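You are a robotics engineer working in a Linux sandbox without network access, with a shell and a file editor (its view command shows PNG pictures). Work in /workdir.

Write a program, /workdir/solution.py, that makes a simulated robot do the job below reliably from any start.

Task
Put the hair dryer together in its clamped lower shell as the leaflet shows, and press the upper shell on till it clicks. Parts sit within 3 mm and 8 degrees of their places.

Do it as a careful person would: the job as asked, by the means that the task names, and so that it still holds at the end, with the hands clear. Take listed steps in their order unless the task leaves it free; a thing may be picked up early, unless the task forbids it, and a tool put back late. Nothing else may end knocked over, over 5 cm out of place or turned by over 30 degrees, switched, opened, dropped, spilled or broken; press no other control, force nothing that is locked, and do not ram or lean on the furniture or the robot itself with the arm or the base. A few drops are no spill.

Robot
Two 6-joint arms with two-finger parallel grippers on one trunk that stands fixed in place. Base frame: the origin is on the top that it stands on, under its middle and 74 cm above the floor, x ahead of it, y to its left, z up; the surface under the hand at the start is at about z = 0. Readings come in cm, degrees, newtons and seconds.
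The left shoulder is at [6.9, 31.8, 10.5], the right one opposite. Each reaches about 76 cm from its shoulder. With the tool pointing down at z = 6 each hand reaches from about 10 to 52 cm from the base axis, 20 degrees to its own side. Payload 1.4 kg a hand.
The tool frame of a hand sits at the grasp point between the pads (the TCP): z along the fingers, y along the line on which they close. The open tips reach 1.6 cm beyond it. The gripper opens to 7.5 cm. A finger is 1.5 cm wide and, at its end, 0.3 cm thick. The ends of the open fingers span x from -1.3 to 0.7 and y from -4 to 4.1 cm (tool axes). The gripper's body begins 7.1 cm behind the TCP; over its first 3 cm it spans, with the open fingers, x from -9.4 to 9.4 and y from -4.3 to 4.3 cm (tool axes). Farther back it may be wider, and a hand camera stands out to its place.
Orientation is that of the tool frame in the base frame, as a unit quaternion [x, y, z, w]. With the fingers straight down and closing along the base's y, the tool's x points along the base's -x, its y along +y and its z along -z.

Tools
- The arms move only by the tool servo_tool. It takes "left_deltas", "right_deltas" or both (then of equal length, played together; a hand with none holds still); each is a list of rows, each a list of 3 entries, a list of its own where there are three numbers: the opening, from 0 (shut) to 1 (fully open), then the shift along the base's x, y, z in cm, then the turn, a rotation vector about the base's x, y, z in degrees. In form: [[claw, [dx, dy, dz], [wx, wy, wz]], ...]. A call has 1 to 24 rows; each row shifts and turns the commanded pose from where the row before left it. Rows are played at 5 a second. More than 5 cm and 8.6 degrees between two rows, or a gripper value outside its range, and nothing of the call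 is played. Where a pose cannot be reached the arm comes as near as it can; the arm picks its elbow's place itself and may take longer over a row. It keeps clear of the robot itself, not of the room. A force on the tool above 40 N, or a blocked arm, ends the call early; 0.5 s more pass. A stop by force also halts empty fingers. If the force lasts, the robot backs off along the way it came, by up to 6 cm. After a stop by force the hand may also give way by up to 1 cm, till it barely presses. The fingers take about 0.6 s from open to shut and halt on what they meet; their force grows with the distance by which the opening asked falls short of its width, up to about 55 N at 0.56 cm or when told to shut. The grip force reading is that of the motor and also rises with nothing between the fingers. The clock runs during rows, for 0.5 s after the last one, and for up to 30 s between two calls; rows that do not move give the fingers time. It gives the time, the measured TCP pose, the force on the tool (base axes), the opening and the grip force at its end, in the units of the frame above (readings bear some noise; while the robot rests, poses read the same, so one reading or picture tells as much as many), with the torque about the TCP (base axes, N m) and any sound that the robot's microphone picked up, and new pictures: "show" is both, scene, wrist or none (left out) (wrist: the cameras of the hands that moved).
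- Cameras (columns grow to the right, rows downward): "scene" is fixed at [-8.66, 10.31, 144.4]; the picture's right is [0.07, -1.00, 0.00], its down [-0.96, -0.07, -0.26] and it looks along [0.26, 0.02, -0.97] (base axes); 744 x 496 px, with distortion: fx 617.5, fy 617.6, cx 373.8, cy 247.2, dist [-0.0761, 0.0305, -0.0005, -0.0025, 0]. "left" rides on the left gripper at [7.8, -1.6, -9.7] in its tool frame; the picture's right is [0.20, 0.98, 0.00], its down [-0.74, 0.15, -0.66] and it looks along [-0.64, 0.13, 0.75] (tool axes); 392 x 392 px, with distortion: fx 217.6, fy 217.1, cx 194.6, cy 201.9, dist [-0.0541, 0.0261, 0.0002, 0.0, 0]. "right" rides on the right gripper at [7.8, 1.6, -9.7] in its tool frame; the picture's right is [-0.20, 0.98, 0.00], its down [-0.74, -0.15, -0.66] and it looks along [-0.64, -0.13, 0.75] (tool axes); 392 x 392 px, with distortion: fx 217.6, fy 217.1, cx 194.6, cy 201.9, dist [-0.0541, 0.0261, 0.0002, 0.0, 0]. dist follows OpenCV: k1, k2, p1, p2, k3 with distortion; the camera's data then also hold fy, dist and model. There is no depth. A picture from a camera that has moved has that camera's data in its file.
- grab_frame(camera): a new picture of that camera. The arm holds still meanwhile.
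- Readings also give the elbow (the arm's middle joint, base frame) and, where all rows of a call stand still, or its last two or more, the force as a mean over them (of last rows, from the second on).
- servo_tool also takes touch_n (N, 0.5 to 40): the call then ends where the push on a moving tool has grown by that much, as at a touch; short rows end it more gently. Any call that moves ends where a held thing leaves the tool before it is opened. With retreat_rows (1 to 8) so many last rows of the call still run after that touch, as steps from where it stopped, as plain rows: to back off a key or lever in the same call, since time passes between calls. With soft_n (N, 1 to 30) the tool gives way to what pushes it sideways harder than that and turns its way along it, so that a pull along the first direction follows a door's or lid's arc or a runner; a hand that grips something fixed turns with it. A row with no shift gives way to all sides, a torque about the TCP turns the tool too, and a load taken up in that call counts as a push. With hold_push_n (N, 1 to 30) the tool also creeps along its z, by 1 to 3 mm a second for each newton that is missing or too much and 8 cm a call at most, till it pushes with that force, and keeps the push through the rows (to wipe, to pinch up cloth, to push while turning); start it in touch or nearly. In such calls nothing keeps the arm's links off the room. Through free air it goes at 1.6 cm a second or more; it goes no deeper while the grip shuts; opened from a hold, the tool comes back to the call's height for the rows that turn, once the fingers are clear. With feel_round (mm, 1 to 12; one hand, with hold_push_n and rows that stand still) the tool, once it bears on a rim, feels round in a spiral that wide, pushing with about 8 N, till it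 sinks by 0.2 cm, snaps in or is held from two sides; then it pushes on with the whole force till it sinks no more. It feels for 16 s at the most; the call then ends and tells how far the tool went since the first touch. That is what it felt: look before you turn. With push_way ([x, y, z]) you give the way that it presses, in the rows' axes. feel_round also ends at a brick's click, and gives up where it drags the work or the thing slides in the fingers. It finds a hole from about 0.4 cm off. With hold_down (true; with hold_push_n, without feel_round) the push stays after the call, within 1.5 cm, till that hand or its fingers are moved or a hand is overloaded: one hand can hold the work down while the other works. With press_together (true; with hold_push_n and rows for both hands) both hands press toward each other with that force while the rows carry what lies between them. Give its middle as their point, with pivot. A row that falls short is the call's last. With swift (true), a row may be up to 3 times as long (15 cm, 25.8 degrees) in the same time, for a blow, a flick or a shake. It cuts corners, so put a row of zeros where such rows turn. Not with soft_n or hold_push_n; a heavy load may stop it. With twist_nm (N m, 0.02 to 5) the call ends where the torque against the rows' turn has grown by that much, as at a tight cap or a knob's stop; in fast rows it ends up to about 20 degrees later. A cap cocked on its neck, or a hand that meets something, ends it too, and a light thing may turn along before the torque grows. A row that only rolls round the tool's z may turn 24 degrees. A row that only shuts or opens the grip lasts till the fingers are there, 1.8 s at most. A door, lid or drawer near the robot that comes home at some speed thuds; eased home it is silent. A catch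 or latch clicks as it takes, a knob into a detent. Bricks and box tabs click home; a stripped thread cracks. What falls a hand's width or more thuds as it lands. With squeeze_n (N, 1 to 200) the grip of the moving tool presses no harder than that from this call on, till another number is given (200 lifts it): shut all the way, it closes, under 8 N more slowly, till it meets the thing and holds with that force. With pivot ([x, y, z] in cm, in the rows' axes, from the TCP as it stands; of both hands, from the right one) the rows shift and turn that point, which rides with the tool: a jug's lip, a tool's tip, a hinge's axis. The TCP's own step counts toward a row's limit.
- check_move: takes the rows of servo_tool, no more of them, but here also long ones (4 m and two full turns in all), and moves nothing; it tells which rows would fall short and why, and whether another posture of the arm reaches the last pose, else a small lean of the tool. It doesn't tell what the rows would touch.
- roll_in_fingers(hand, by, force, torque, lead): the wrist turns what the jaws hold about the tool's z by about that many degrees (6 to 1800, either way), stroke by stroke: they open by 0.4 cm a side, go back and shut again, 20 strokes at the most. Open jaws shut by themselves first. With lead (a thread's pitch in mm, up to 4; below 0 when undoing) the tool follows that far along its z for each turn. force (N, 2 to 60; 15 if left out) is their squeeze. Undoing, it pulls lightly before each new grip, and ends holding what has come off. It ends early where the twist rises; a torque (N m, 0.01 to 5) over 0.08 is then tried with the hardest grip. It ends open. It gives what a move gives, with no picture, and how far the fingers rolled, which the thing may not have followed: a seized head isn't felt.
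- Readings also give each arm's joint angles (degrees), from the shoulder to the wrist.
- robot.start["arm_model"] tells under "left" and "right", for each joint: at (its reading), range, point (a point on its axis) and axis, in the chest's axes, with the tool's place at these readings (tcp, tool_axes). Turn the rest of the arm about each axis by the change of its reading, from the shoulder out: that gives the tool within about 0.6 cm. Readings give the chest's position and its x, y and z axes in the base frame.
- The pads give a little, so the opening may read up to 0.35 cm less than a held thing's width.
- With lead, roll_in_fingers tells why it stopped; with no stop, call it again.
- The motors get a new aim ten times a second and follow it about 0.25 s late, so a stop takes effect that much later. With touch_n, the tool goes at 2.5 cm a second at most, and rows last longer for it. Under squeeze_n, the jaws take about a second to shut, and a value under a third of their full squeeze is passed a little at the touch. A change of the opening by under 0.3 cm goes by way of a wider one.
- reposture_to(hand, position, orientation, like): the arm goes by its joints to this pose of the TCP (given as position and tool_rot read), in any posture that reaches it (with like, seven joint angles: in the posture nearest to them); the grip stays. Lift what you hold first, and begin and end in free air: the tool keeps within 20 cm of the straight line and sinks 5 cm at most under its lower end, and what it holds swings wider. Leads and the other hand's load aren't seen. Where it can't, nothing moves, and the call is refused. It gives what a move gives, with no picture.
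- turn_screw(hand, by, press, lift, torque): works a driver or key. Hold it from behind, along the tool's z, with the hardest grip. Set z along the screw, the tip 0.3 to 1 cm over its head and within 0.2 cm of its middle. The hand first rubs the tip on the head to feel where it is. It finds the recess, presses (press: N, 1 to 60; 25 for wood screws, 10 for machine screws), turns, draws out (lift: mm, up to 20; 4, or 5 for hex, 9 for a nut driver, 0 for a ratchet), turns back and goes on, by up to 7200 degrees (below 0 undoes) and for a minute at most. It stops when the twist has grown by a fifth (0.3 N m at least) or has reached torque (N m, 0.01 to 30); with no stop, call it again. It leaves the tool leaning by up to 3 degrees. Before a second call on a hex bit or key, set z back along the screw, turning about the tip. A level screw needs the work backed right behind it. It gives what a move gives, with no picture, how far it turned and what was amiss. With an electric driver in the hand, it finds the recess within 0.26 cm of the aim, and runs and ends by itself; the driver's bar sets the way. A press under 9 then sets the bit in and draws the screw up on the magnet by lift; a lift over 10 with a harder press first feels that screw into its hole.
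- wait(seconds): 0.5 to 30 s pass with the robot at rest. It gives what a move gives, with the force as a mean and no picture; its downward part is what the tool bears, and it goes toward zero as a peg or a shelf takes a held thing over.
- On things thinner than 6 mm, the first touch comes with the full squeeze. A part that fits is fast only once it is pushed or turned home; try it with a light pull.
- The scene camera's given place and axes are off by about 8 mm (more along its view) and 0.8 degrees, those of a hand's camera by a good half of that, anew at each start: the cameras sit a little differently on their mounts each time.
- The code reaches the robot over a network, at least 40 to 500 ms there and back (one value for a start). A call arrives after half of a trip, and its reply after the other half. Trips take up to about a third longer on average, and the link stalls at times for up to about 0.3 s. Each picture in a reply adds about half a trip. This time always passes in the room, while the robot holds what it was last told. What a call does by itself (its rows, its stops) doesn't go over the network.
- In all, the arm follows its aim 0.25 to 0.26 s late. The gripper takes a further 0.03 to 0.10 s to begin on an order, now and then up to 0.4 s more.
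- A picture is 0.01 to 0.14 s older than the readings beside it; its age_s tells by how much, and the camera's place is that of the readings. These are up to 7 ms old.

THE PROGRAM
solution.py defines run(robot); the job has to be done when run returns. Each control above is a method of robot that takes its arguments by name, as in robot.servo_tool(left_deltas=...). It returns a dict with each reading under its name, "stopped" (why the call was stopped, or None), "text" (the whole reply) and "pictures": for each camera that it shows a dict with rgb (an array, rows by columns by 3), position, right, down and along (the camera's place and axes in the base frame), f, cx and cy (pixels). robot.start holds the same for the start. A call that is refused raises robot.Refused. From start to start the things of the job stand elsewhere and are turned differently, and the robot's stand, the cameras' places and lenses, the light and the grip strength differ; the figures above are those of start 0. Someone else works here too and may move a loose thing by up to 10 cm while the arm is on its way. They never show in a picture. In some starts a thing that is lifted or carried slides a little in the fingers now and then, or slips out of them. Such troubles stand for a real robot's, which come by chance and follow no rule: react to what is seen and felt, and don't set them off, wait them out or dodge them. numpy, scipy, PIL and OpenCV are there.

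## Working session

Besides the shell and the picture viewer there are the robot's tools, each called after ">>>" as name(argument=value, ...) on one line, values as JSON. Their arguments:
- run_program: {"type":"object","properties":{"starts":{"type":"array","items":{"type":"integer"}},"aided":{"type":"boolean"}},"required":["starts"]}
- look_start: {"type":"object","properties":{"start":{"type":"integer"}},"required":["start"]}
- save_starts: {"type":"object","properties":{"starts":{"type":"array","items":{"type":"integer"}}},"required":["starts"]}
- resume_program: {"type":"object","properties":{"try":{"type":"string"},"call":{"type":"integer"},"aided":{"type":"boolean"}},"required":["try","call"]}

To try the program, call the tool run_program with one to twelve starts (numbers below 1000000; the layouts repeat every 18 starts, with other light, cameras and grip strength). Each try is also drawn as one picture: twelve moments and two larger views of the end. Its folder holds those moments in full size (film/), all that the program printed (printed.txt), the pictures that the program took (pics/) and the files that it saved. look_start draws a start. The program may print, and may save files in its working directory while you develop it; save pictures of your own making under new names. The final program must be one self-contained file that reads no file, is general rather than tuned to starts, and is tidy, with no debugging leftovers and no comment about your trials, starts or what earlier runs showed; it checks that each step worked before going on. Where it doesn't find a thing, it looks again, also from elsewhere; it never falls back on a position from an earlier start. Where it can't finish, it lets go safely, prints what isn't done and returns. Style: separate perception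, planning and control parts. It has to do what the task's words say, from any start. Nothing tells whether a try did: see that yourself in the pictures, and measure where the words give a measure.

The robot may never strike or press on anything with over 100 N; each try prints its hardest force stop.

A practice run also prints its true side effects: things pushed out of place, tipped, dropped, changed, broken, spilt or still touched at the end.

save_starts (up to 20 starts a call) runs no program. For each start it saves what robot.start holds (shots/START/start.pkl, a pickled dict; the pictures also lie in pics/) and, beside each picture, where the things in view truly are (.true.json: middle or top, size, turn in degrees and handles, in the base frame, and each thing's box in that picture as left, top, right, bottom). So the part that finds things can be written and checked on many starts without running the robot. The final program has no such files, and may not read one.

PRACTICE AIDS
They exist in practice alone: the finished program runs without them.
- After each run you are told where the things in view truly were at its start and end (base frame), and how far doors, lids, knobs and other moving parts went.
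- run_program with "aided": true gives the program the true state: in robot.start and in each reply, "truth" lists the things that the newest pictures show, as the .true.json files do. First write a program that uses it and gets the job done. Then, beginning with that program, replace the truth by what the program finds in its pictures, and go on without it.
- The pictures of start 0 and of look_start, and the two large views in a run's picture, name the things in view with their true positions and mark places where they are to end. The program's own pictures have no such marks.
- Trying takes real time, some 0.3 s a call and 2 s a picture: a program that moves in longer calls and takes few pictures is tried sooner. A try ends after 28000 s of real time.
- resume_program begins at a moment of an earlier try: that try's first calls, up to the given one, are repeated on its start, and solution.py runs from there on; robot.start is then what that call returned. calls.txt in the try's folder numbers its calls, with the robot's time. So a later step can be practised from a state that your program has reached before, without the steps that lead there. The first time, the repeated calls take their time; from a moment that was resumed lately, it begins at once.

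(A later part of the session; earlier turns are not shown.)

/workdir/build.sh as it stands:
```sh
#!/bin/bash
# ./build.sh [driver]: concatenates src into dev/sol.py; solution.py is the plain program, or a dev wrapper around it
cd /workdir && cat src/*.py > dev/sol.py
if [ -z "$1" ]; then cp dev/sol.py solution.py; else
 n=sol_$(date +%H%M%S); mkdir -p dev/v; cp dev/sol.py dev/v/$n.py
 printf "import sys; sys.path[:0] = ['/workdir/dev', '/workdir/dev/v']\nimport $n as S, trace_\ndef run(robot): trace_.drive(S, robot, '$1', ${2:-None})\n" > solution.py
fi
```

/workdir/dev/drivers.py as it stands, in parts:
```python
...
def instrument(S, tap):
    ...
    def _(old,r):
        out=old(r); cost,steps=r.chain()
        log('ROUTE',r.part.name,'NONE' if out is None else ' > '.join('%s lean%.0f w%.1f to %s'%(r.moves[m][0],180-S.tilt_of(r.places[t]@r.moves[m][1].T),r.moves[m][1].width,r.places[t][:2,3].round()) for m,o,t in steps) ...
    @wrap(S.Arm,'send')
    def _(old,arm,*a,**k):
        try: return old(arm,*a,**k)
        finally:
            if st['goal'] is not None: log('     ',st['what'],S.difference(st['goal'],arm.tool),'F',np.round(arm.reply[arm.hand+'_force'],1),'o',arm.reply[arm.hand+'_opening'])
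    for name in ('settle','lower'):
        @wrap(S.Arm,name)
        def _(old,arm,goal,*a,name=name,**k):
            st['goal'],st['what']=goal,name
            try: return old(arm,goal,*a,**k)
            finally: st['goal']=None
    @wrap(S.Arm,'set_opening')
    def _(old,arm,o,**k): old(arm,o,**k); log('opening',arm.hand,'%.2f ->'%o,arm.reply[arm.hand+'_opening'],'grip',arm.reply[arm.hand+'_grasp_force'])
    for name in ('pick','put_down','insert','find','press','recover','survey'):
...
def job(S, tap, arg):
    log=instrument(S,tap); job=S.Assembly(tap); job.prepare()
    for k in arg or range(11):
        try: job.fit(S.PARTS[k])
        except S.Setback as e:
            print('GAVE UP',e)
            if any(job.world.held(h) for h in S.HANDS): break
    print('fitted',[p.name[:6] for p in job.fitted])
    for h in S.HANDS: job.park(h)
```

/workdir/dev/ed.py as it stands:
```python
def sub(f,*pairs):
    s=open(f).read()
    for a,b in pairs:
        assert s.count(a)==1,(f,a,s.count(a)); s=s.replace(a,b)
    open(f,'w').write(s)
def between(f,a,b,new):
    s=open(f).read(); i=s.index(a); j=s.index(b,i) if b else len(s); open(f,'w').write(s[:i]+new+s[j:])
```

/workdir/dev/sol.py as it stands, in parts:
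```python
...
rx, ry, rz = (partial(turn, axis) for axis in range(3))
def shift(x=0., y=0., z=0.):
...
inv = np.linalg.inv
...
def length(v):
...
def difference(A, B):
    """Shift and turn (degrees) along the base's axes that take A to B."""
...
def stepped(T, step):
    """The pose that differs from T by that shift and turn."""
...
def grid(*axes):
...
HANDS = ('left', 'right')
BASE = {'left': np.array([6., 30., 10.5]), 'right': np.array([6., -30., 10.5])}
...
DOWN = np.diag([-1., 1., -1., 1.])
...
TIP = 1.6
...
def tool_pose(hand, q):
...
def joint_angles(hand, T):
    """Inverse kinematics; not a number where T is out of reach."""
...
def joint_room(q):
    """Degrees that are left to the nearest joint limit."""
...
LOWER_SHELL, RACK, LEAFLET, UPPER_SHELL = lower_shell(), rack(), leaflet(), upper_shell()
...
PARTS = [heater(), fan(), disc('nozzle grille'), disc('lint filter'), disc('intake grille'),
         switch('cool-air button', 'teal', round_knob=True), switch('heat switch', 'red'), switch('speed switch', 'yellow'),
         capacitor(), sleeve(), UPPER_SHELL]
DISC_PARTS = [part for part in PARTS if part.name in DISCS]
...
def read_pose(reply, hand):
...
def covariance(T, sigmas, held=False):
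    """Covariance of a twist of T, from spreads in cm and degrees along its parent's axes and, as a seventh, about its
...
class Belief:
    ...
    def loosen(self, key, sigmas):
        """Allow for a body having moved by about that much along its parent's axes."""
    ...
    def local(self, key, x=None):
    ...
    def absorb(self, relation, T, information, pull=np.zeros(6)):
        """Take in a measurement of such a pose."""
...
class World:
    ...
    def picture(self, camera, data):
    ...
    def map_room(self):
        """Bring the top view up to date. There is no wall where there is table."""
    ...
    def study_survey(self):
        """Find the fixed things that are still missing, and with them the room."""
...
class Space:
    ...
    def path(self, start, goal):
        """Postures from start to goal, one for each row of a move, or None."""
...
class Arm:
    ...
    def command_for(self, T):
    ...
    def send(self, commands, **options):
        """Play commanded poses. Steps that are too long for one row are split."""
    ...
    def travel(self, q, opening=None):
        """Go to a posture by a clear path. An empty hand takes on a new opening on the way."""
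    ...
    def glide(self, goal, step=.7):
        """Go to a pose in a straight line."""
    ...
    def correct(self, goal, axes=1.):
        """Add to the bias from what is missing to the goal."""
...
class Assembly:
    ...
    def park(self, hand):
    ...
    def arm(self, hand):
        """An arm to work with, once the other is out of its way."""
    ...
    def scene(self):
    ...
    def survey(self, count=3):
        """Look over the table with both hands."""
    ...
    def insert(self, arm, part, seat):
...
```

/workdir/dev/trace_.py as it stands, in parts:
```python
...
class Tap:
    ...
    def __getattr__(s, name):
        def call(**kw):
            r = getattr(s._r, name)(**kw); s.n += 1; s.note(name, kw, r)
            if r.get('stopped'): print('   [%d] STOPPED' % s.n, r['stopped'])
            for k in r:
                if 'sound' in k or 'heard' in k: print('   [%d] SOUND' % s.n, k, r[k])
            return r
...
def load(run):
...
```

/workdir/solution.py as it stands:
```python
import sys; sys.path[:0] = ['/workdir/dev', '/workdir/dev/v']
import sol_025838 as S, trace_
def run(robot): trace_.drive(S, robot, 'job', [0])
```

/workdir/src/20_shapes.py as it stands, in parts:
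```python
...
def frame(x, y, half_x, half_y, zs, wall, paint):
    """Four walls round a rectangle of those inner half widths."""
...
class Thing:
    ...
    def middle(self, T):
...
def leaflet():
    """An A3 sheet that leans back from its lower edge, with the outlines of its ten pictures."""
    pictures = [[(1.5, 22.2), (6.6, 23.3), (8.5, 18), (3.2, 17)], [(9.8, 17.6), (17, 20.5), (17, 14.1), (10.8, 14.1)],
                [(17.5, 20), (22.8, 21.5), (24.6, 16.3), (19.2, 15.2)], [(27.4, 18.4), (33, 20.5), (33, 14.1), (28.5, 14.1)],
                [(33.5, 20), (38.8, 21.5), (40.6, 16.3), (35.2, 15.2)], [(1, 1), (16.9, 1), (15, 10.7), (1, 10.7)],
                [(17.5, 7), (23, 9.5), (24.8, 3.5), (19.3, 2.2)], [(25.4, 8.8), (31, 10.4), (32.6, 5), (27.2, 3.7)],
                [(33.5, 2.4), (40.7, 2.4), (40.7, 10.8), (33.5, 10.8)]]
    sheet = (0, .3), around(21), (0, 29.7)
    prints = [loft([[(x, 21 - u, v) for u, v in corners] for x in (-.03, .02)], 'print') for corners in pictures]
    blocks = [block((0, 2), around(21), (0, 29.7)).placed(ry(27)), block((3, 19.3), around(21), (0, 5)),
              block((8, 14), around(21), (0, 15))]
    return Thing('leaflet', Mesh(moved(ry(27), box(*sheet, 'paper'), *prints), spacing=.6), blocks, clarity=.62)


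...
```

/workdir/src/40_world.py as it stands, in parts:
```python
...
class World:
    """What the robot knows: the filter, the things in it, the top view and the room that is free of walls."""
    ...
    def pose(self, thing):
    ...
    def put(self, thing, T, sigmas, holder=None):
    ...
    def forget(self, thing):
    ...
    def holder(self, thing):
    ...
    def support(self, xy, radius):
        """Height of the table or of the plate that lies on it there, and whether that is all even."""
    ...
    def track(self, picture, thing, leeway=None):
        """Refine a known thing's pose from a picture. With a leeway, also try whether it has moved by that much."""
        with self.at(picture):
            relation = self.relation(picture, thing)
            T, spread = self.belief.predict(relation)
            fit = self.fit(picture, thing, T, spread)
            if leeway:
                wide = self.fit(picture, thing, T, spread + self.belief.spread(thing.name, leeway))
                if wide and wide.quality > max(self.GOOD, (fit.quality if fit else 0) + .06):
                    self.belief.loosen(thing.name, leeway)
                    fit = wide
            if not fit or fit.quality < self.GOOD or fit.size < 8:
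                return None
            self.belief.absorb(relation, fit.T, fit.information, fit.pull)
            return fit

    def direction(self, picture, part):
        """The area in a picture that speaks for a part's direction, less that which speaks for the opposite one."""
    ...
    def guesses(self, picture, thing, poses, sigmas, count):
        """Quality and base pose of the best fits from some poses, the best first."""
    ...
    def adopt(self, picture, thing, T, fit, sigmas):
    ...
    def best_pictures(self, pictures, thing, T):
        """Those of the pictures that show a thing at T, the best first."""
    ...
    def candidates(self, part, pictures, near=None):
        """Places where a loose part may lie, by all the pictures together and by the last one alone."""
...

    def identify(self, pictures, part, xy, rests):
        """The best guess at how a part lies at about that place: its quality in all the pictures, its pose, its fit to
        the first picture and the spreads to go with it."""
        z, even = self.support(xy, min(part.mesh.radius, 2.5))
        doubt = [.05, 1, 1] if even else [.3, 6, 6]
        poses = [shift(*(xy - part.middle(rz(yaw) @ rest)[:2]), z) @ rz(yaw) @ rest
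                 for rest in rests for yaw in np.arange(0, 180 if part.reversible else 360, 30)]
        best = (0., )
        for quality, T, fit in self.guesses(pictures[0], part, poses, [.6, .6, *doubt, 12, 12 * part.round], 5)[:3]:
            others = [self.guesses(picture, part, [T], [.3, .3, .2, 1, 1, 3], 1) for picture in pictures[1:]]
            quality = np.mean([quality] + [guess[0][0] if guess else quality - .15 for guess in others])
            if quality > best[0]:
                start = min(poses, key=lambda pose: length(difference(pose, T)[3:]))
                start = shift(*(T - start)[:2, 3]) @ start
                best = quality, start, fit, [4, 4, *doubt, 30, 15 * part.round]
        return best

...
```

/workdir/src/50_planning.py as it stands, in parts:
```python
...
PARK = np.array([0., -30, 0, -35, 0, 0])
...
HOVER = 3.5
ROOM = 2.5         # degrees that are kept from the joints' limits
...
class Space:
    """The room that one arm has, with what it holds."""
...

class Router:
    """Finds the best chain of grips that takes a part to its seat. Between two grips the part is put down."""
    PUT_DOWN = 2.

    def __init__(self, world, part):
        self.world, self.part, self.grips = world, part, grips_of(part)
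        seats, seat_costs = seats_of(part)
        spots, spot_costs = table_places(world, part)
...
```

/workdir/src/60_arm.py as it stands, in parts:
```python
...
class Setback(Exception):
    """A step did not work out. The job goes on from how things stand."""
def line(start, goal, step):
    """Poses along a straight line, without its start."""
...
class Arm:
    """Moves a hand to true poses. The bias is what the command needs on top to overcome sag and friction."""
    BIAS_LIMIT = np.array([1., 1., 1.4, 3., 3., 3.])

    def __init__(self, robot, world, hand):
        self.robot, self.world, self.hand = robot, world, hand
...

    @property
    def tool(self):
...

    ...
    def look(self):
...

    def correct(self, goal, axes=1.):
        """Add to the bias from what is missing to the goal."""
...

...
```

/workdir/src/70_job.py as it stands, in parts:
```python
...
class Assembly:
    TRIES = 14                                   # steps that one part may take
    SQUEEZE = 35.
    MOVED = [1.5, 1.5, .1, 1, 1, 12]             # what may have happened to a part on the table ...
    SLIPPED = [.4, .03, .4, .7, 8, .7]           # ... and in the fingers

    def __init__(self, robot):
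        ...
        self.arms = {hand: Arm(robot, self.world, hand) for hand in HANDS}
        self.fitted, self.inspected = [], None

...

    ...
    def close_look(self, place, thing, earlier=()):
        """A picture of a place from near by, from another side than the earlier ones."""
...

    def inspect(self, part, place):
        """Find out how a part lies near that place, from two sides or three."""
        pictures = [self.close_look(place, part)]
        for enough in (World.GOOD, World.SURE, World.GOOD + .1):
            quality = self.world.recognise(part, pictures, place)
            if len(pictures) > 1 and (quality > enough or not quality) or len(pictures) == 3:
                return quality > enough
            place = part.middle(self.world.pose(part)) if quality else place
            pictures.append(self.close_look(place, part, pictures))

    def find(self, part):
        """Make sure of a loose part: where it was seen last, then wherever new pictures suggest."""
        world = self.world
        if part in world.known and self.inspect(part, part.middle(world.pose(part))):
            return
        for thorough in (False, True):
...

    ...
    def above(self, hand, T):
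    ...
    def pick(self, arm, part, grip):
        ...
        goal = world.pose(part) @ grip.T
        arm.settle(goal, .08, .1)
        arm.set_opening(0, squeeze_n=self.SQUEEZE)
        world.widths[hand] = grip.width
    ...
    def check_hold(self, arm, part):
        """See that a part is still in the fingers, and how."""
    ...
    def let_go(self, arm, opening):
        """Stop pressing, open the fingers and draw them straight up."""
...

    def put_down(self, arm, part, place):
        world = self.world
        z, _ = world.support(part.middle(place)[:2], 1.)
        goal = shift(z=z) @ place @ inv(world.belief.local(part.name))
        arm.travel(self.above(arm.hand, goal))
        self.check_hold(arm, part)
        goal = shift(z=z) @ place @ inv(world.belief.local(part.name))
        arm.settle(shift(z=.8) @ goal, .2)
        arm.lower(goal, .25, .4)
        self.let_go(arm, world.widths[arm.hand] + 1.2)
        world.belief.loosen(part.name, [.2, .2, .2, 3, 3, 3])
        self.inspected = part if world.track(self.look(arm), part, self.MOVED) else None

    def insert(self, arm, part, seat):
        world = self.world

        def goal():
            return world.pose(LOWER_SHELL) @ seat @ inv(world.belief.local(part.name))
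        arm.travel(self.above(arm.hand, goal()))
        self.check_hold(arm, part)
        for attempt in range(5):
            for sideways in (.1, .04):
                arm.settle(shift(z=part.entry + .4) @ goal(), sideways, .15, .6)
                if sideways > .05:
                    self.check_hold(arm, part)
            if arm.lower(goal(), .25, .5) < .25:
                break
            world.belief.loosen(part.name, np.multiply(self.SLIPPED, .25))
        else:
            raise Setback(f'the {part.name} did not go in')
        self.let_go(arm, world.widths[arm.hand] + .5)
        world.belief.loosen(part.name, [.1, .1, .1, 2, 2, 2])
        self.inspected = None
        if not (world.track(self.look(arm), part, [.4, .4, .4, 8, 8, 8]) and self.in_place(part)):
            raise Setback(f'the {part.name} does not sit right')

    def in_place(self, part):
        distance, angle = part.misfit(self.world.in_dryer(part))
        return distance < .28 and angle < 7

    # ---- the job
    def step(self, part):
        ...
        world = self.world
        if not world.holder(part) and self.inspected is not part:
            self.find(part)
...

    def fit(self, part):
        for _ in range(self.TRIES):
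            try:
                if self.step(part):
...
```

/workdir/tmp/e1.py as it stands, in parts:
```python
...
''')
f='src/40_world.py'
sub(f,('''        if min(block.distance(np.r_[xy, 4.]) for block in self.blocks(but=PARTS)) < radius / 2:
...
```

```bash
cd /workdir && cat > tmp/j1.py <<'EOF'
import sys; sys.path.insert(0,'dev')
from replay import *
C=trace_.load('009_start1'); h='left'; cmd=S.read_pose(C[0][2],h); prev=None
for n,(name,kw,r) in enumerate(C[:132]):
    if name!='servo_tool' or not kw.get(h+'_deltas'): continue
    for row in kw[h+'_deltas']: cmd=S.stepped(cmd,np.r_[row[1],row[2]])
    c=S.joint_angles(h,cmd); q=S.joint_angles(h,S.read_pose(r,h))
    if 66<=n<=104: print(n,len(kw[h+'_deltas']),'dq',q-prev,'c-q',c-q)
    prev=q
print(q); print(r['text'])
EOF
python tmp/j1.py
```

```text
66 1 dq [-0.01 -0.43  0.34 -0.25  0.02  0.02] c-q [ 0.09 -0.67  0.17 -0.33  0.01  0.14]
67 1 dq [-0.08  0.07 -0.13  0.07  0.13  0.07] c-q [ 0.2  -0.91  0.3  -0.44 -0.12  0.11]
69 1 dq [ 0.13 -0.02  0.08 -0.17 -0.12 -0.  ] c-q [ 0.21 -0.5  -0.21  0.02 -0.27 -0.14]
70 1 dq [ 0.17  0.02 -0.05  0.25 -0.37 -0.03] c-q [ 0.25 -0.46 -0.41 -0.03 -0.04 -0.25]
71 1 dq [ 0.08  0.02 -0.05  0.04  0.1  -0.08] c-q [ 0.39 -0.45 -0.57 -0.02 -0.07 -0.29]
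72 1 dq [ 0.21  0.05 -0.17  0.14 -0.03 -0.21] c-q [ 0.31 -0.47 -0.57 -0.14 -0.06 -0.14]
73 1 dq [-0.02 -0.11 -0.11  0.11  0.01  0.02] c-q [ 0.41 -0.38 -0.5  -0.31 -0.05 -0.11]
74 1 dq [ 0.   -0.   -0.02  0.02  0.    0.  ] c-q [ 0.41 -0.32 -0.45 -0.47 -0.04 -0.06]
75 1 dq [ 0.    0.04 -0.08  0.03 -0.   -0.  ] c-q [ 0.41 -0.31 -0.34 -0.65 -0.02 -0.02]
76 1 dq [ 0.01  0.02 -0.02 -0.59  0.04  0.23] c-q [ 0.41 -0.31 -0.24 -0.23 -0.05 -0.2 ]
77 1 dq [-0.01 -0.02  0.02 -0.   -0.01 -0.1 ] c-q [ 0.43 -0.27 -0.17 -0.05 -0.04 -0.2 ]
78 1 dq [ 0.02  0.02 -0.02  0.12 -0.01 -0.02] c-q [ 0.42 -0.24  0.16 -0.24 -0.02 -0.22]
79 1 dq [-0.02 -0.02  0.46 -0.44  0.    0.02] c-q [ 0.45 -0.16  0.19 -0.14 -0.02 -0.26]
80 1 dq [ 0.03  0.05  0.49 -0.31 -0.01 -0.03] c-q [ 0.42 -0.1   0.12 -0.17  0.   -0.26]
81 1 dq [ 0.17 -0.    0.05 -0.15 -0.01 -0.05] c-q [ 0.26  0.    0.5  -0.49  0.03 -0.22]
82 1 dq [-0.07 -0.02  0.56 -0.77  0.13  0.07] c-q [ 0.22  0.13  0.37 -0.13 -0.08 -0.25]
83 1 dq [-0.06  0.02  0.21 -0.34 -0.12 -0.16] c-q [ 0.13  0.29  0.52 -0.05 -0.05 -0.12]
84 1 dq [-0.16 -0.01  0.06 -0.05  0.02  0.04] c-q [ 0.17  0.47  0.82 -0.2  -0.04 -0.07]
85 1 dq [-0.   -0.02  0.05 -0.03  0.    0.  ] c-q [ 0.02  0.68  1.12 -0.37 -0.05 -0.02]
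86 2 dq [-0.01 -0.06 -1.97  3.53  0.06  0.08] c-q [ 0.02  0.22 -0.62  0.33 -0.11 -0.1 ]
87 1 dq [-0.17  0.14 -0.21 -0.05  0.03  0.17] c-q [ 0.14  0.12 -0.23 -0.29 -0.23 -0.26]
88 1 dq [-0.12  0.09 -0.07 -0.14 -0.12 -0.22] c-q [ 0.13 -0.02  0.11 -0.81 -0.21 -0.15]
89 1 dq [ 0.17 -0.06  0.09 -0.96 -0.32 -0.  ] c-q [-0.02 -0.06  0.33 -0.44  0.11 -0.1 ]
90 1 dq [ 0.08 -0.02  0.07 -0.04  0.11  0.02] c-q [ 0.03 -0.09  0.52 -0.44  0.21 -0.09]
91 1 dq [ 0.08 -0.01  0.62 -0.25 -0.02  0.02] c-q [-0.01 -0.12  0.12 -0.21  0.34 -0.09]
92 1 dq [-0.02 -0.   -0.02  0.02  0.    0.02] c-q [ 0.04 -0.16 -0.04 -0.09  0.47 -0.09]
94 1 dq [ 0.03 -0.    0.    0.   -0.01 -0.03] c-q [ 0.1  -0.04 -0.12 -0.17  0.26 -0.24]
95 1 dq [0. 0. 0. 0. 0. 0.] c-q [ 0.14 -0.   -0.33 -0.08  0.26 -0.32]
96 1 dq [ 0.02  0.08 -0.13  0.16 -0.01 -0.02] c-q [ 0.16 -0.04 -0.41 -0.16  0.28 -0.38]
97 1 dq [-0.02 -0.06 -0.1   0.16  0.    0.02] c-q [ 0.21  0.   -0.43 -0.32  0.28 -0.47]
98 1 dq [-0.07 -0.05  0.09 -0.49  0.23 -0.28] c-q [ 0.3   0.08 -0.57  0.07  0.06 -0.27]
99 1 dq [-0.01  0.02 -0.03  0.01 -0.01 -0.11] c-q [ 0.3   0.11 -0.64  0.24 -0.11 -0.07]
100 1 dq [-0.02  0.04 -0.09  0.4  -0.01  0.01] c-q [ 0.37  0.1  -0.62  0.   -0.24  0.06]
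101 1 dq [ 0.25  0.   -0.01  0.01 -0.24  0.11] c-q [ 0.16  0.11 -0.62 -0.06 -0.14  0.09]
102 1 dq [ 0.16  0.06 -0.09  0.04 -0.02 -0.04] c-q [ 0.16  0.06 -0.54 -0.17 -0.08  0.2 ]
103 1 dq [-0.03 -0.02  0.03 -0.13 -0.12 -0.07] c-q [ 0.1   0.1  -0.04 -0.66  0.07  0.37]
104 1 dq [-0.25 -0.04  0.12 -0.78  0.31  0.47] c-q [ 0.23  0.18  0.36 -0.45 -0.14  0.05]
[ -1.85  16.39   3.13 -28.46  -3.27   1.88]
t: 220.9
left_position: [39.88, 27.81, 8.91]
left_tool_rot: [0.002, 0.997, -0.031, 0.077]
left_force: [-0.2, 0.2, -0.5]
left_torque: [0.0, 0.05, 0.06]
left_opening: 5.33
left_grasp_force: 31.9
left_joint angles: [1.9, 16.4, 0.0, 93.1, 61.6, 86.8, 2.0]
left_elbow: [15.41, 29.73, 35.76]
right_position: [32.71, -28.9, 36.97]
right_tool_rot: [-0.008, 0.843, 0.03, 0.537]
right_force: [-1.1, 0.1, 0.1]
right_torque: [-0.03, 0.02, 0.03]
right_opening: 5.02
right_grasp_force: 0.0
right_joint angles: [0.1, -29.9, 0.0, 89.1, 55.8, 86.6, 1.0]
right_elbow: [-5.16, -29.88, 33.39]
left joints allow a turn about the tool's z of: [120.0, -120.0]
chest position: [0.01, 0.0, 10.5]
chest axes: [[1.0, 0.0, 0.0], [0.0, 1.0, 0.0], [0.0, 0.0, 1.0]]
```

```bash
cd /workdir && cat >> dev/drivers.py <<'EOF'
def dither(S, tap, arg):
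    job=S.Assembly(tap); w=job.world; rng=np.random.default_rng(1); hand='left'; arm=job.arms[hand]
    w.survey.append(w.picture('scene', tap.start['pictures']['scene'])); w.map_room()
    for h in S.HANDS: job.park(h)
    A=np.array([.45,.8,.6,.7,.45,.5])
    def wave(amp,n,rep): return np.repeat([amp*(1-k/n)*(-1)**k for k in range(n)],rep)
    modes={'plain':None,'1.3/6/1':wave(1.3,6,1),'2/8/1':wave(2,8,1),'1.2/6/2':wave(1.2,6,2)}
    res={m:[] for m in modes}
    base=S.shift(38,22,24)@S.ry(-10)@S.DOWN
    arm.glide(base,2.)
    for trial in range(9):
        for m,wv in modes.items():
            goal=S.stepped(base,rng.uniform(-1,1,6)*[2,3,1,2,2,4]); arm.bias*=.5
            arm.glide(S.shift(z=1.5)@goal); arm.glide(goal); E=[S.difference(goal,arm.tool)]
            for k in range(4):
                if wv is None: arm.correct(goal); arm.send([arm.command_for(goal)])
                else:
                    if k: arm.correct(goal)
                    else: arm.bias*=1
                    c=arm.command_for(goal); q=S.joint_angles(hand,c)
                    arm.send(list(S.tool_pose(hand,q+np.outer(wv,A*[1,1,-1,1,1,1])))+[c])
                E.append(S.difference(goal,arm.tool))
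            res[m].append(E)
    for m,E in res.items():
        E=np.array(E); print(m); 
        for k in range(5): print('   ',k,'rms',np.sqrt((E[:,k]**2).mean(0)).round(3).tolist())
EOF
./build.sh dither
```

```text
(no output)
```

>>> run_program(starts=[1,12], aided=true)

```text
start 1: the program ran to its end; ended at 8 s after 2 calls; force stops 0; side effects: none; picture: runs/010_start1/film.png
truly, at the start (base frame, cm): nozzle grille middle [31.5, 39.0, 3.0], turned -90.0 degrees; lint filter middle [32.5, 44.0, 4.1], turned -90.0 degrees; intake grille middle [32.5, 49.0, 4.1], turned -90.0 degrees; heater coil middle [16.0, 38.5, 2.6], turned 138.0 degrees; fan motor middle [29.3, 26.7, 4.2], turned -23.0 degrees; cool-air button middle [43.3, 5.3, 1.6], turned -141.0 degrees; heat switch middle [17.8, 14.4, 1.6], turned 125.0 degrees; speed switch middle [35.6, 2.3, 1.6], turned 19.0 degrees; capacitor middle [38.7, 9.3, 1.1], turned -75.0 degrees; cord sleeve middle [28.5, -31.5, 1.2], turned -160.0 degrees; upper dryer shell middle [54.7, -26.5, 2.2], turned 99.0 degrees; clean sled middle [30.0, 91.0, 1.6], turned -90.0 degrees; taped drive lid middle [42.1, 87.0, 2.5], turned -90.0 degrees
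truly, at the end (base frame, cm): lint filter middle [32.5, 44.0, 4.1], turned -90.0 degrees; intake grille middle [32.5, 49.0, 4.1], turned -90.0 degrees; fan motor middle [29.3, 26.7, 4.2], turned -23.0 degrees; cool-air button middle [43.3, 5.3, 1.6], turned -141.0 degrees; heat switch middle [17.8, 14.4, 1.6], turned 125.0 degrees; speed switch middle [35.6, 2.3, 1.6], turned 19.0 degrees; capacitor middle [38.7, 9.3, 1.1], turned -75.0 degrees; cord sleeve middle [28.5, -31.5, 1.2], turned -160.0 degrees; upper dryer shell middle [54.7, -26.5, 2.2], turned 99.0 degrees; leaflet middle [62.4, 17.0, 13.3], turned -90.0 degrees
Traceback (most recent call last):
  File "/workdir/dev/trace_.py", line 22, in drive
    try: getattr(drivers, name)(S, tap, arg)
         ~~~~~~~~~~~~~~~~~~~~~~^^^^^^^^^^^^^
  File "/workdir/dev/drivers.py", line 85, in dither
    arm.glide(base,2.)
    ~~~~~~~~~^^^^^^^^^
  File "/workdir/dev/v/sol_030203.py", line 1686, in glide
    self.send([self.command_for(T) for T in line(self.tool, goal, step)])
               ~~~~~~~~~~~~~~~~^^^
  File "/workdir/dev/v/sol_030203.py", line 1644, in command_for
    raise Setback(f'the {self.hand} hand cannot reach there')
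sol_030203.Setback: the left hand cannot reach there
calls 2 cpu 1 s robot time 8.0 MB 190

start 12: the program ran to its end; ended at 9 s after 2 calls; force stops 0; side effects: none; picture: runs/010_start12/film.png
truly, at the start (base frame, cm): nozzle grille middle [31.5, 39.0, 3.0], turned -90.0 degrees; lint filter middle [32.5, 44.0, 4.1], turned -90.0 degrees; intake grille middle [32.5, 49.0, 4.1], turned -90.0 degrees; heater coil middle [55.7, 49.1, 2.6], turned -82.0 degrees; fan motor middle [44.0, 50.6, 4.1], turned -90.0 degrees; cool-air button middle [34.1, 7.8, 1.6], turned -17.0 degrees; heat switch middle [40.2, 9.4, 1.6], turned 33.0 degrees; speed switch middle [43.8, 4.7, 1.6], turned -107.0 degrees; capacitor middle [18.2, 12.5, 1.1], turned -29.0 degrees; cord sleeve middle [18.2, -14.8, 1.2], turned 160.0 degrees; upper dryer shell middle [50.2, -17.8, 2.3], turned -3.0 degrees; clean sled middle [30.0, 91.0, 1.6], turned -90.0 degrees; taped drive lid middle [42.1, 87.0, 2.5], turned -90.0 degrees
truly, at the end (base frame, cm): lint filter middle [32.5, 44.0, 4.1], turned -90.0 degrees; intake grille middle [32.5, 49.0, 4.1], turned -90.0 degrees; heater coil middle [55.7, 49.1, 2.6], turned -82.0 degrees; fan motor middle [44.0, 50.6, 4.1], turned -90.0 degrees; cool-air button middle [34.1, 7.8, 1.6], turned -17.0 degrees; heat switch middle [40.2, 9.4, 1.6], turned 33.0 degrees; speed switch middle [43.8, 4.7, 1.6], turned -107.0 degrees; capacitor middle [18.2, 12.5, 1.1], turned -29.0 degrees; cord sleeve middle [18.2, -14.8, 1.2], turned 160.0 degrees; upper dryer shell middle [50.2, -17.8, 2.3], turned -3.0 degrees; leaflet middle [60.8, 20.3, 13.3], turned -92.0 degrees
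Traceback (most recent call last):
  File "/workdir/dev/trace_.py", line 22, in drive
    try: getattr(drivers, name)(S, tap, arg)
         ~~~~~~~~~~~~~~~~~~~~~~^^^^^^^^^^^^^
  File "/workdir/dev/drivers.py", line 85, in dither
    arm.glide(base,2.)
    ~~~~~~~~~^^^^^^^^^
  File "/workdir/dev/v/sol_030203.py", line 1686, in glide
    self.send([self.command_for(T) for T in line(self.tool, goal, step)])
               ~~~~~~~~~~~~~~~~^^^
  File "/workdir/dev/v/sol_030203.py", line 1644, in command_for
    raise Setback(f'the {self.hand} hand cannot reach there')
sol_030203.Setback: the left hand cannot reach there
calls 2 cpu 1 s robot time 8.4 MB 191
```

```bash
cd /workdir && python - <<'EOF'
import sys; sys.path.insert(0,'dev')
from ed import sub
sub('dev/drivers.py',("    base=S.shift(38,22,24)@S.ry(-10)@S.DOWN\n    arm.glide(base,2.)\n","    w.survey.append(job.scene()); w.study_survey(); base=S.shift(38,22,13.5)@S.ry(-12)@S.DOWN\n    arm.travel(S.joint_angles(hand,base))\n"))
EOF
./build.sh dither
```

```text
(no output)
```

>>> run_program(starts=[12], aided=true)

```text
start 12: the program ran to its end; ended at 508 s after 220 calls; force stops 0; side effects: none; picture: runs/011_start12/film.png
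truly, at the start (base frame, cm): nozzle grille middle [31.5, 39.0, 3.0], turned -90.0 degrees; lint filter middle [32.5, 44.0, 4.1], turned -90.0 degrees; intake grille middle [32.5, 49.0, 4.1], turned -90.0 degrees; heater coil middle [55.7, 49.1, 2.6], turned -82.0 degrees; fan motor middle [44.0, 50.6, 4.1], turned -90.0 degrees; cool-air button middle [34.1, 7.8, 1.6], turned -17.0 degrees; heat switch middle [40.2, 9.4, 1.6], turned 33.0 degrees; speed switch middle [43.8, 4.7, 1.6], turned -107.0 degrees; capacitor middle [18.2, 12.5, 1.1], turned -29.0 degrees; cord sleeve middle [18.2, -14.8, 1.2], turned 160.0 degrees; upper dryer shell middle [50.2, -17.8, 2.3], turned -3.0 degrees; clean sled middle [30.0, 91.0, 1.6], turned -90.0 degrees; taped drive lid middle [42.1, 87.0, 2.5], turned -90.0 degrees
truly, at the end (base frame, cm): nozzle grille middle [31.5, 39.0, 3.0], turned -90.0 degrees; lint filter middle [32.5, 44.0, 4.1], turned -90.0 degrees; intake grille middle [32.5, 49.0, 4.1], turned -90.0 degrees; heater coil middle [55.7, 49.1, 2.6], turned -82.0 degrees; fan motor middle [44.0, 50.6, 4.1], turned -90.0 degrees; cool-air button middle [34.1, 7.8, 1.6], turned -17.0 degrees; heat switch middle [40.2, 9.4, 1.6], turned 33.0 degrees; speed switch middle [43.8, 4.7, 1.6], turned -107.0 degrees; capacitor middle [18.2, 12.5, 1.1], turned -29.0 degrees; cord sleeve middle [18.2, -14.8, 1.2], turned 160.0 degrees; upper dryer shell middle [50.2, -17.8, 2.3], turned -3.0 degrees; leaflet middle [60.8, 20.3, 13.3], turned -92.0 degrees
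plain
    0 rms [0.156, 0.152, 0.149, 0.214, 0.408, 0.156]
    1 rms [0.079, 0.061, 0.13, 0.111, 0.281, 0.159]
    2 rms [0.031, 0.04, 0.082, 0.123, 0.114, 0.082]
    3 rms [0.03, 0.035, 0.084, 0.123, 0.134, 0.083]
    4 rms [0.043, 0.028, 0.069, 0.098, 0.188, 0.108]
1.3/6/1
    0 rms [0.165, 0.115, 0.269, 0.42, 0.458, 0.222]
    1 rms [0.148, 0.081, 0.102, 0.191, 0.196, 0.088]
    2 rms [0.1, 0.053, 0.115, 0.134, 0.146, 0.116]
    3 rms [0.053, 0.041, 0.043, 0.103, 0.164, 0.097]
    4 rms [0.072, 0.055, 0.047, 0.14, 0.149, 0.129]
2/8/1
    0 rms [0.17, 0.089, 0.267, 0.234, 0.335, 0.238]
    1 rms [0.162, 0.082, 0.069, 0.13, 0.149, 0.175]
    2 rms [0.079, 0.057, 0.051, 0.097, 0.149, 0.071]
    3 rms [0.072, 0.069, 0.068, 0.071, 0.154, 0.113]
    4 rms [0.073, 0.049, 0.086, 0.12, 0.168, 0.104]
1.2/6/2
    0 rms [0.166, 0.129, 0.196, 0.327, 0.467, 0.301]
    1 rms [0.121, 0.077, 0.102, 0.139, 0.243, 0.107]
    2 rms [0.059, 0.038, 0.078, 0.097, 0.115, 0.112]
    3 rms [0.089, 0.032, 0.076, 0.101, 0.163, 0.12]
    4 rms [0.087, 0.052, 0.09, 0.078, 0.185, 0.102]
calls 220 cpu 7 s robot time 508.3 MB 262
```

```bash
cd /workdir && cat > tmp/e2.py <<'EOF'
import sys; sys.path.insert(0,'dev')
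from ed import sub, between
f='src/60_arm.py'
between(f,"    def correct(self, goal, axes=1.):",None,'''    def height_over(self, goal):
        return self.tool[2, 3] - goal[2, 3]

    def correct(self, goal, upward=True):
        """Add to the bias from what is missing to the goal."""
        error = difference(self.tool, goal)
        error -= np.clip(error, -self.CLOSE, self.CLOSE)
        error[2] = error[2] if upward else min(error[2], 0)
        self.bias = np.clip(self.bias + .6 * error, -self.BIAS_LIMIT, self.BIAS_LIMIT)

    def settle(self, goal, sideways, upward=.2, tries=6):
        """Go to a pose and work off the remaining error."""
        self.glide(goal)
        for _ in range(tries):
            error = difference(self.tool, goal)
            if length(error[:2]) < sideways and abs(error[2]) < upward and length(error[3:]) < 1:
                break
            self.correct(goal)
            self.send([self.command_for(goal)])

    def line_up(self, goal, height, sideways):
        """Come down in short steps to that height over a pose. The joints do not turn back, so friction stays the same."""
        aim = shift(z=self.height_over(goal)) @ goal
        self.send([self.command_for(aim)])
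        for _ in range(12):
            error, left = difference(self.tool, goal), self.height_over(goal)
            if left < height + .12 and length(error[:2]) < sideways and length(error[3:]) < .5:
                break
            self.correct(aim, upward=False)
            aim = shift(z=np.clip(height, left - .3, left)) @ goal
            self.send([self.command_for(aim)])

    def push(self, goal, depth, wriggle=0.):
        """Aim that far below the present height, on the line down to a pose. Gives how far the hand has sunk."""
        before = self.height_over(goal)
        end = self.command_for(shift(z=before - depth) @ goal)
        angle = np.arange(1, 20) * .9
        size = wriggle * np.minimum(np.minimum(.4 + angle / 12, 1), (angle[-1] - angle) / 3)
        steps = np.c_[np.cos(angle), np.sin(angle), 0 * angle, 0 * angle, 0 * angle, 3 * np.sin(.6 * angle)] * size[:, None]
        self.send(line(self.command, end, .2) + list(stepped(end, steps)) * (wriggle > 0))
        return before - self.height_over(goal)

    def lower(self, goal, depth, wriggles=()):
        """Go down till something holds the hand up, and wriggle if that is short of the goal. Gives the height left."""
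        wriggles, wriggle = list(wriggles), 0.
        while self.height_over(goal) > -1.5:
            if self.push(goal, depth * (.7 if wriggle else 1), wriggle) > depth / 3:
                wriggle = 0.
            elif wriggles and self.height_over(goal) > .2:
                wriggle = wriggles.pop(0)
            else:
                break
        return self.height_over(goal)
''')
sub(f,("    BIAS_LIMIT = np.array([1., 1., 1.4, 3., 3., 3.])\n","    BIAS_LIMIT = np.array([1., 1., 1.4, 3., 3., 3.])\n    CLOSE = np.array([.01, .01, .03, .08, .08, .08])\n"))

f='src/40_world.py'
between(f,"    def identify(self,",None,'''    def best_guess(self, pictures, part, poses, sigmas):
        """The best fit from some poses: its quality in all the pictures, the pose it came from and its fit to the first."""
        best = 0., None, None
        for quality, T, fit in self.guesses(pictures[0], part, poses, sigmas, 5)[:3]:
            others = [self.guesses(picture, part, [T], [.3, .3, .2, 1, 1, 3], 1) for picture in pictures[1:]]
            quality = np.mean([quality] + [guess[0][0] if guess else quality - .15 for guess in others])
            if quality > best[0]:
                start = min(poses, key=lambda pose: length(difference(pose, T)[3:]))
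                best = quality, shift(*(T - start)[:2, 3]) @ start, fit
        return best

    def lying(self, part, xy, rests):
        """Poses in which a part may lie at a place, and how far it may be from one of them."""
        z, even = self.support(xy, min(part.mesh.radius, 2.5))
        poses = [shift(*(xy - part.middle(rz(yaw) @ rest)[:2]), z) @ rz(yaw) @ rest
                 for rest in rests for yaw in np.arange(0, 180 if part.reversible else 360, 30)]
        return poses, [.6, .6, *([.05, 1, 1] if even else [.3, 6, 6]), 12, 12 * part.round]

    def recognise(self, part, pictures, near=None, hints=()):
        """Look for a loose part in some pictures and take it in. Hints are poses in which it may well be.
        Gives the quality of the find, or 0."""
        self.forget(part)
        places, best = self.candidates(part, pictures, near), (self.GOOD, )
        trials = [(-.03, *self.lying(part, place[:2], part.rests[:1])) for place in places]
        trials += [(0., [T], [.4, .4, .3, 5, 5, 5, 12 * part.round]) for T in hints]
        trials += [(-.07, *self.lying(part, place[:2], part.rests[1:])) for place in places if part.rests[1:]]
        for bonus, poses, sigmas in trials:
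            chosen = self.best_pictures(pictures, part, poses[0])[:2]
            if chosen and best[0] < self.SURE + .1:
                quality, T, fit = self.best_guess(chosen, part, poses, sigmas)
                if quality + bonus > best[0]:
                    best = quality + bonus, chosen, T, fit, np.multiply(sigmas, [6, 6, 1, 1, 1, 2.5, 1])
        if len(best) == 1:
            return 0.
        quality, (first, *others), *guess = best
        self.adopt(first, part, *guess)
        for picture in others:
            self.track(picture, part)
        return quality

    def settle_direction(self, part, pictures):
        """Turn a part end for end if the pictures say so. Tells whether they leave no doubt."""
        evidence = sum(self.direction(picture, part) for picture in pictures) if part.lookalike else np.inf
        if evidence < 0:
            self.put(part, self.pose(part) @ rz(180), [.5, .5, .2, 3, 3, 5])
            for picture in pictures:
                self.track(picture, part)
        return abs(evidence) > 1

    def touch_down(self, part, z):
        """Take in that a held part has come to rest with its origin at that height."""
        T = shift(z=z - self.pose(part)[2, 3]) @ self.pose(part)
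        self.belief.absorb(partial(self.belief.body, part.name), T, inv(covariance(T, [50, 50, .1, 500, 500, 500])))
''')
sub(f,("(fit.quality if fit else 0) + .06)","(fit.quality if fit else 0) + .1)"))

f='src/70_job.py'
between(f,"    def inspect(self,","    def find(self,",'''    def inspect(self, part, place):
        """Find out how a part lies near that place, from two sides or more."""
        world = self.world
        hints = [world.pose(part)] if part in world.known else []
        pictures = [self.close_look(place, part)]
        for enough in (np.inf, World.SURE, World.GOOD + .05, World.GOOD + .05):
            quality = world.recognise(part, pictures, place, hints)
            if quality > enough and world.settle_direction(part, pictures):
                return True
            if len(pictures) == 4 or len(pictures) > 1 and not quality:
                return False
            place = part.middle(world.pose(part)) if quality else place
            pictures.append(self.close_look(place, part, pictures))

''')
sub(f,('''        arm.settle(goal, .08, .1)
''','''        arm.settle(goal, .08, .12)
'''),
("    SLIPPED = [.4, .03, .4, .7, 8, .7]","    SLIPPED = [.4, .01, .4, .1, 8, .1]"))
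between(f,"    def put_down(self,","    def in_place(self,",'''    def put_down(self, arm, part, place):
        world = self.world
        place = shift(z=world.support(part.middle(place)[:2], 1.)[0]) @ place

        def goal():
            return place @ inv(world.belief.local(part.name))
        arm.travel(self.above(arm.hand, goal()))
        self.check_hold(arm, part)
        arm.settle(shift(z=1.6) @ goal(), .3, .4)
        arm.line_up(goal(), .9, .3)
        arm.lower(goal(), .6)
        world.touch_down(part, place[2, 3])
        self.let_go(arm, world.widths[arm.hand] + 1.2)
        world.belief.loosen(part.name, [.2, .2, .05, 1, 1, 3])
        self.trusted = part if world.track(self.look(arm), part, self.MOVED) else None

    def insert(self, arm, part, seat):
        world = self.world

        def goal():
            return world.pose(LOWER_SHELL) @ seat @ inv(world.belief.local(part.name))
        arm.travel(self.above(arm.hand, goal()))
        self.check_hold(arm, part)
        for attempt in range(3):
            arm.settle(shift(z=part.entry + 1.3) @ goal(), .2, .3)
            arm.line_up(goal(), part.entry + .8, .15)
            self.check_hold(arm, part)
            arm.line_up(goal(), part.entry + .25, .05)
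            if arm.lower(goal(), .8, (.5, .7, .9)) < part.entry / 2:
                break
            arm.glide(shift(z=part.entry + 2) @ goal())
            world.belief.loosen(part.name, np.multiply(self.SLIPPED, .25))
        else:
            raise Setback(f'the {part.name} did not go in')
        self.let_go(arm, world.widths[arm.hand] + .5)
        world.belief.loosen(part.name, [.08, .08, .1, 1, 1, 1])
        if not (world.track(self.look(arm), part, [.4, .4, .4, 5, 5, 5]) and self.in_place(part)):
            raise Setback(f'the {part.name} does not sit right')

    def press(self, point):
        """Press on a point of the dryer with shut fingers."""
        world = self.world
        hand, T = press_pose(world, point)
        arm = self.arm(hand)
        arm.travel(self.above(hand, world.pose(LOWER_SHELL) @ T), 0.)
        self.look(arm)
        goal = world.pose(LOWER_SHELL) @ T
        arm.settle(shift(z=1.6) @ goal, .2, .3)
        arm.line_up(goal, .9, .15)
        arm.lower(goal, .6)
        for depth in (1.2, 1.8, 2.4, 3., 3.6):
            arm.push(goal, depth)
            if arm.reply[f'{hand}_force'][2] > 29:
                break
        arm.glide(shift(z=HOVER) @ goal)
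        world.track(self.look(arm), UPPER_SHELL, [.2, .2, .3, 2, 2, 2])

''')
sub(f,("self.fitted, self.inspected = [], None","self.fitted, self.trusted = [], None"),
('''        if not world.holder(part) and self.inspected is not part:''','''        if not world.holder(part) and self.trusted is not part:'''),
('''        self.inspected = None
        plan''','''        self.trusted = None
        plan'''),
('''    def fit(self, part):
        for _ in range(self.TRIES):''','''    def fit(self, part):
        self.trusted = part if part in DISC_PARTS and part in self.world.known else None
        for _ in range(self.TRIES):'''),
("    TRIES = 14 ","    TRIES = 8  "))

f='src/50_planning.py'
sub(f,("class Router:",'''def press_pose(world, point):
    """The hand that best presses on a point of the dryer, and its pose in the dryer's frame."""
    lean, side, yaw = grid(range(-30, 31, 10), range(-30, 31, 10), range(0, 360, 30)).T
    poses = shift(*point) @ ry(lean) @ rx(side) @ rz(yaw) @ shift(z=TIP) @ DOWN
    options = []
    for hand in HANDS:
        q = joint_angles(hand, shift(z=np.array([[0], [HOVER]])) @ world.pose(LOWER_SHELL) @ poses)
        room = joint_room(q).min(0)
        cost = np.hypot(lean, side) / 20 + np.exp(-room / 8) + abs(q[0, :, 5]) / 200 + length(world.pose(LOWER_SHELL)[:3, 3] - BASE[hand]) / 50
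        order = [k for k in np.argsort(cost) if room[k] > ROOM + 1][:40]
        if order:
            gaps = Space(world, hand, 0., [UPPER_SHELL, *PARTS], other=PARK).gaps(q[0, order])
            options += [(cost[k], hand, poses[k]) for k, gap in zip(order, gaps) if gap > .5]
    return min(options, key=lambda option: option[0])[1:] if options else None


class Router:'''))

f='dev/drivers.py'
sub(f,("for name in ('settle','lower'):","for name in ('settle','line_up','push'):"),
("st['goal'],st['what']=goal,name","st['goal'],st['what']=goal,name+(' %.1f %.1f'%(a+(0,))[:2] if name=='push' else '')"),
("    print('fitted',", '''    if S.UPPER_SHELL in job.fitted or job.world.pose(S.UPPER_SHELL)[2,3]>4.5:
        for pt in ((0,0,S.AXIS_Z+4),(-13,0,S.AXIS_Z+1.5),(0,8,S.AXIS_Z+3)): job.press(pt); job.in_place(S.UPPER_SHELL)
    print('fitted',''' ))
sub('dev/trace_.py',('''            for k in r:
                if 'sound' in k or 'heard' in k: print('   [%d] SOUND' % s.n, k, r[k])''','''            for l in r.get('text','').splitlines():
                if any(x in l for x in ('sound','heard','click','thud','crack','microphone')): print('   [%d] SOUND' % s.n, l, [k for k in r if not k.startswith(('left','right','chest'))])'''))
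EOF
python tmp/e2.py && ./build.sh job "[2,3,4,10]" && grep -n "inspected" src/*.py; python -c "
import sys; sys.path.insert(0,'dev'); import sol"
```

```text
(no output)
```

>>> run_program(starts=[1,12], aided=true)

```text
start 1: the program ran to its end; ended at 928 s after 425 calls; force stops 0; side effects: none; picture: runs/012_start1/film.png
truly, at the start (base frame, cm): nozzle grille middle [31.5, 39.0, 3.0], turned -90.0 degrees; lint filter middle [32.5, 44.0, 4.1], turned -90.0 degrees; intake grille middle [32.5, 49.0, 4.1], turned -90.0 degrees; heater coil middle [16.0, 38.5, 2.6], turned 138.0 degrees; fan motor middle [29.3, 26.7, 4.2], turned -23.0 degrees; cool-air button middle [43.3, 5.3, 1.6], turned -141.0 degrees; heat switch middle [17.8, 14.4, 1.6], turned 125.0 degrees; speed switch middle [35.6, 2.3, 1.6], turned 19.0 degrees; capacitor middle [38.7, 9.3, 1.1], turned -75.0 degrees; cord sleeve middle [28.5, -31.5, 1.2], turned -160.0 degrees; upper dryer shell middle [54.7, -26.5, 2.2], turned 99.0 degrees; clean sled middle [30.0, 91.0, 1.6], turned -90.0 degrees; taped drive lid middle [42.1, 87.0, 2.5], turned -90.0 degrees
truly, at the end (base frame, cm): fan motor middle [29.3, 26.7, 4.2], turned -23.0 degrees; cool-air button middle [43.3, 5.3, 1.6], turned -141.0 degrees; heat switch middle [17.8, 14.4, 1.6], turned 125.0 degrees; speed switch middle [35.6, 2.3, 1.6], turned 19.0 degrees; capacitor middle [38.7, 9.3, 1.1], turned -75.0 degrees; cord sleeve middle [28.5, -31.5, 1.2], turned -160.0 degrees; upper dryer shell middle [34.1, 23.1, 7.2], turned -90.0 degrees; leaflet middle [62.4, 17.0, 13.3], turned -90.0 degrees
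intake grille: the intake grille does not sit right
intake grille: no grip takes the intake grille to its place
intake grille: no grip takes the intake grille to its place
intake grille: the intake grille was not found
intake grille: the intake grille was not found
intake grille: the intake grille was not found
intake grille: the intake grille was not found
GAVE UP the intake grille could not be fitted
   [378] SOUND heard: snap ['stopped', 'text', 't', 'heard', 'truth', 'pictures']
fitted ['nozzle', 'lint f', 'upper ']
calls 425 cpu 163 s robot time 928.2 MB 343

start 12: the program ran to its end; ended at 433 s after 221 calls; force stops 0; side effects: none; picture: runs/012_start12/film.png
truly, at the start (base frame, cm): nozzle grille middle [31.5, 39.0, 3.0], turned -90.0 degrees; lint filter middle [32.5, 44.0, 4.1], turned -90.0 degrees; intake grille middle [32.5, 49.0, 4.1], turned -90.0 degrees; heater coil middle [55.7, 49.1, 2.6], turned -82.0 degrees; fan motor middle [44.0, 50.6, 4.1], turned -90.0 degrees; cool-air button middle [34.1, 7.8, 1.6], turned -17.0 degrees; heat switch middle [40.2, 9.4, 1.6], turned 33.0 degrees; speed switch middle [43.8, 4.7, 1.6], turned -107.0 degrees; capacitor middle [18.2, 12.5, 1.1], turned -29.0 degrees; cord sleeve middle [18.2, -14.8, 1.2], turned 160.0 degrees; upper dryer shell middle [50.2, -17.8, 2.3], turned -3.0 degrees; clean sled middle [30.0, 91.0, 1.6], turned -90.0 degrees; taped drive lid middle [42.1, 87.0, 2.5], turned -90.0 degrees
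truly, at the end (base frame, cm): heater coil middle [55.7, 49.1, 2.6], turned -82.0 degrees; fan motor middle [44.0, 50.6, 4.1], turned -90.0 degrees; cool-air button middle [34.1, 7.8, 1.6], turned -17.0 degrees; heat switch middle [40.2, 9.4, 1.6], turned 33.0 degrees; speed switch middle [43.8, 4.7, 1.6], turned -107.0 degrees; capacitor middle [18.2, 12.5, 1.1], turned -29.0 degrees; cord sleeve middle [18.2, -14.8, 1.2], turned 160.0 degrees; upper dryer shell middle [34.2, 23.1, 7.2], turned -90.0 degrees; leaflet middle [60.8, 20.3, 13.3], turned -92.0 degrees
   [175] SOUND heard: snap ['stopped', 'text', 't', 'heard', 'truth', 'pictures']
fitted ['nozzle', 'lint f', 'intake', 'upper ']
calls 221 cpu 49 s robot time 432.9 MB 263
```

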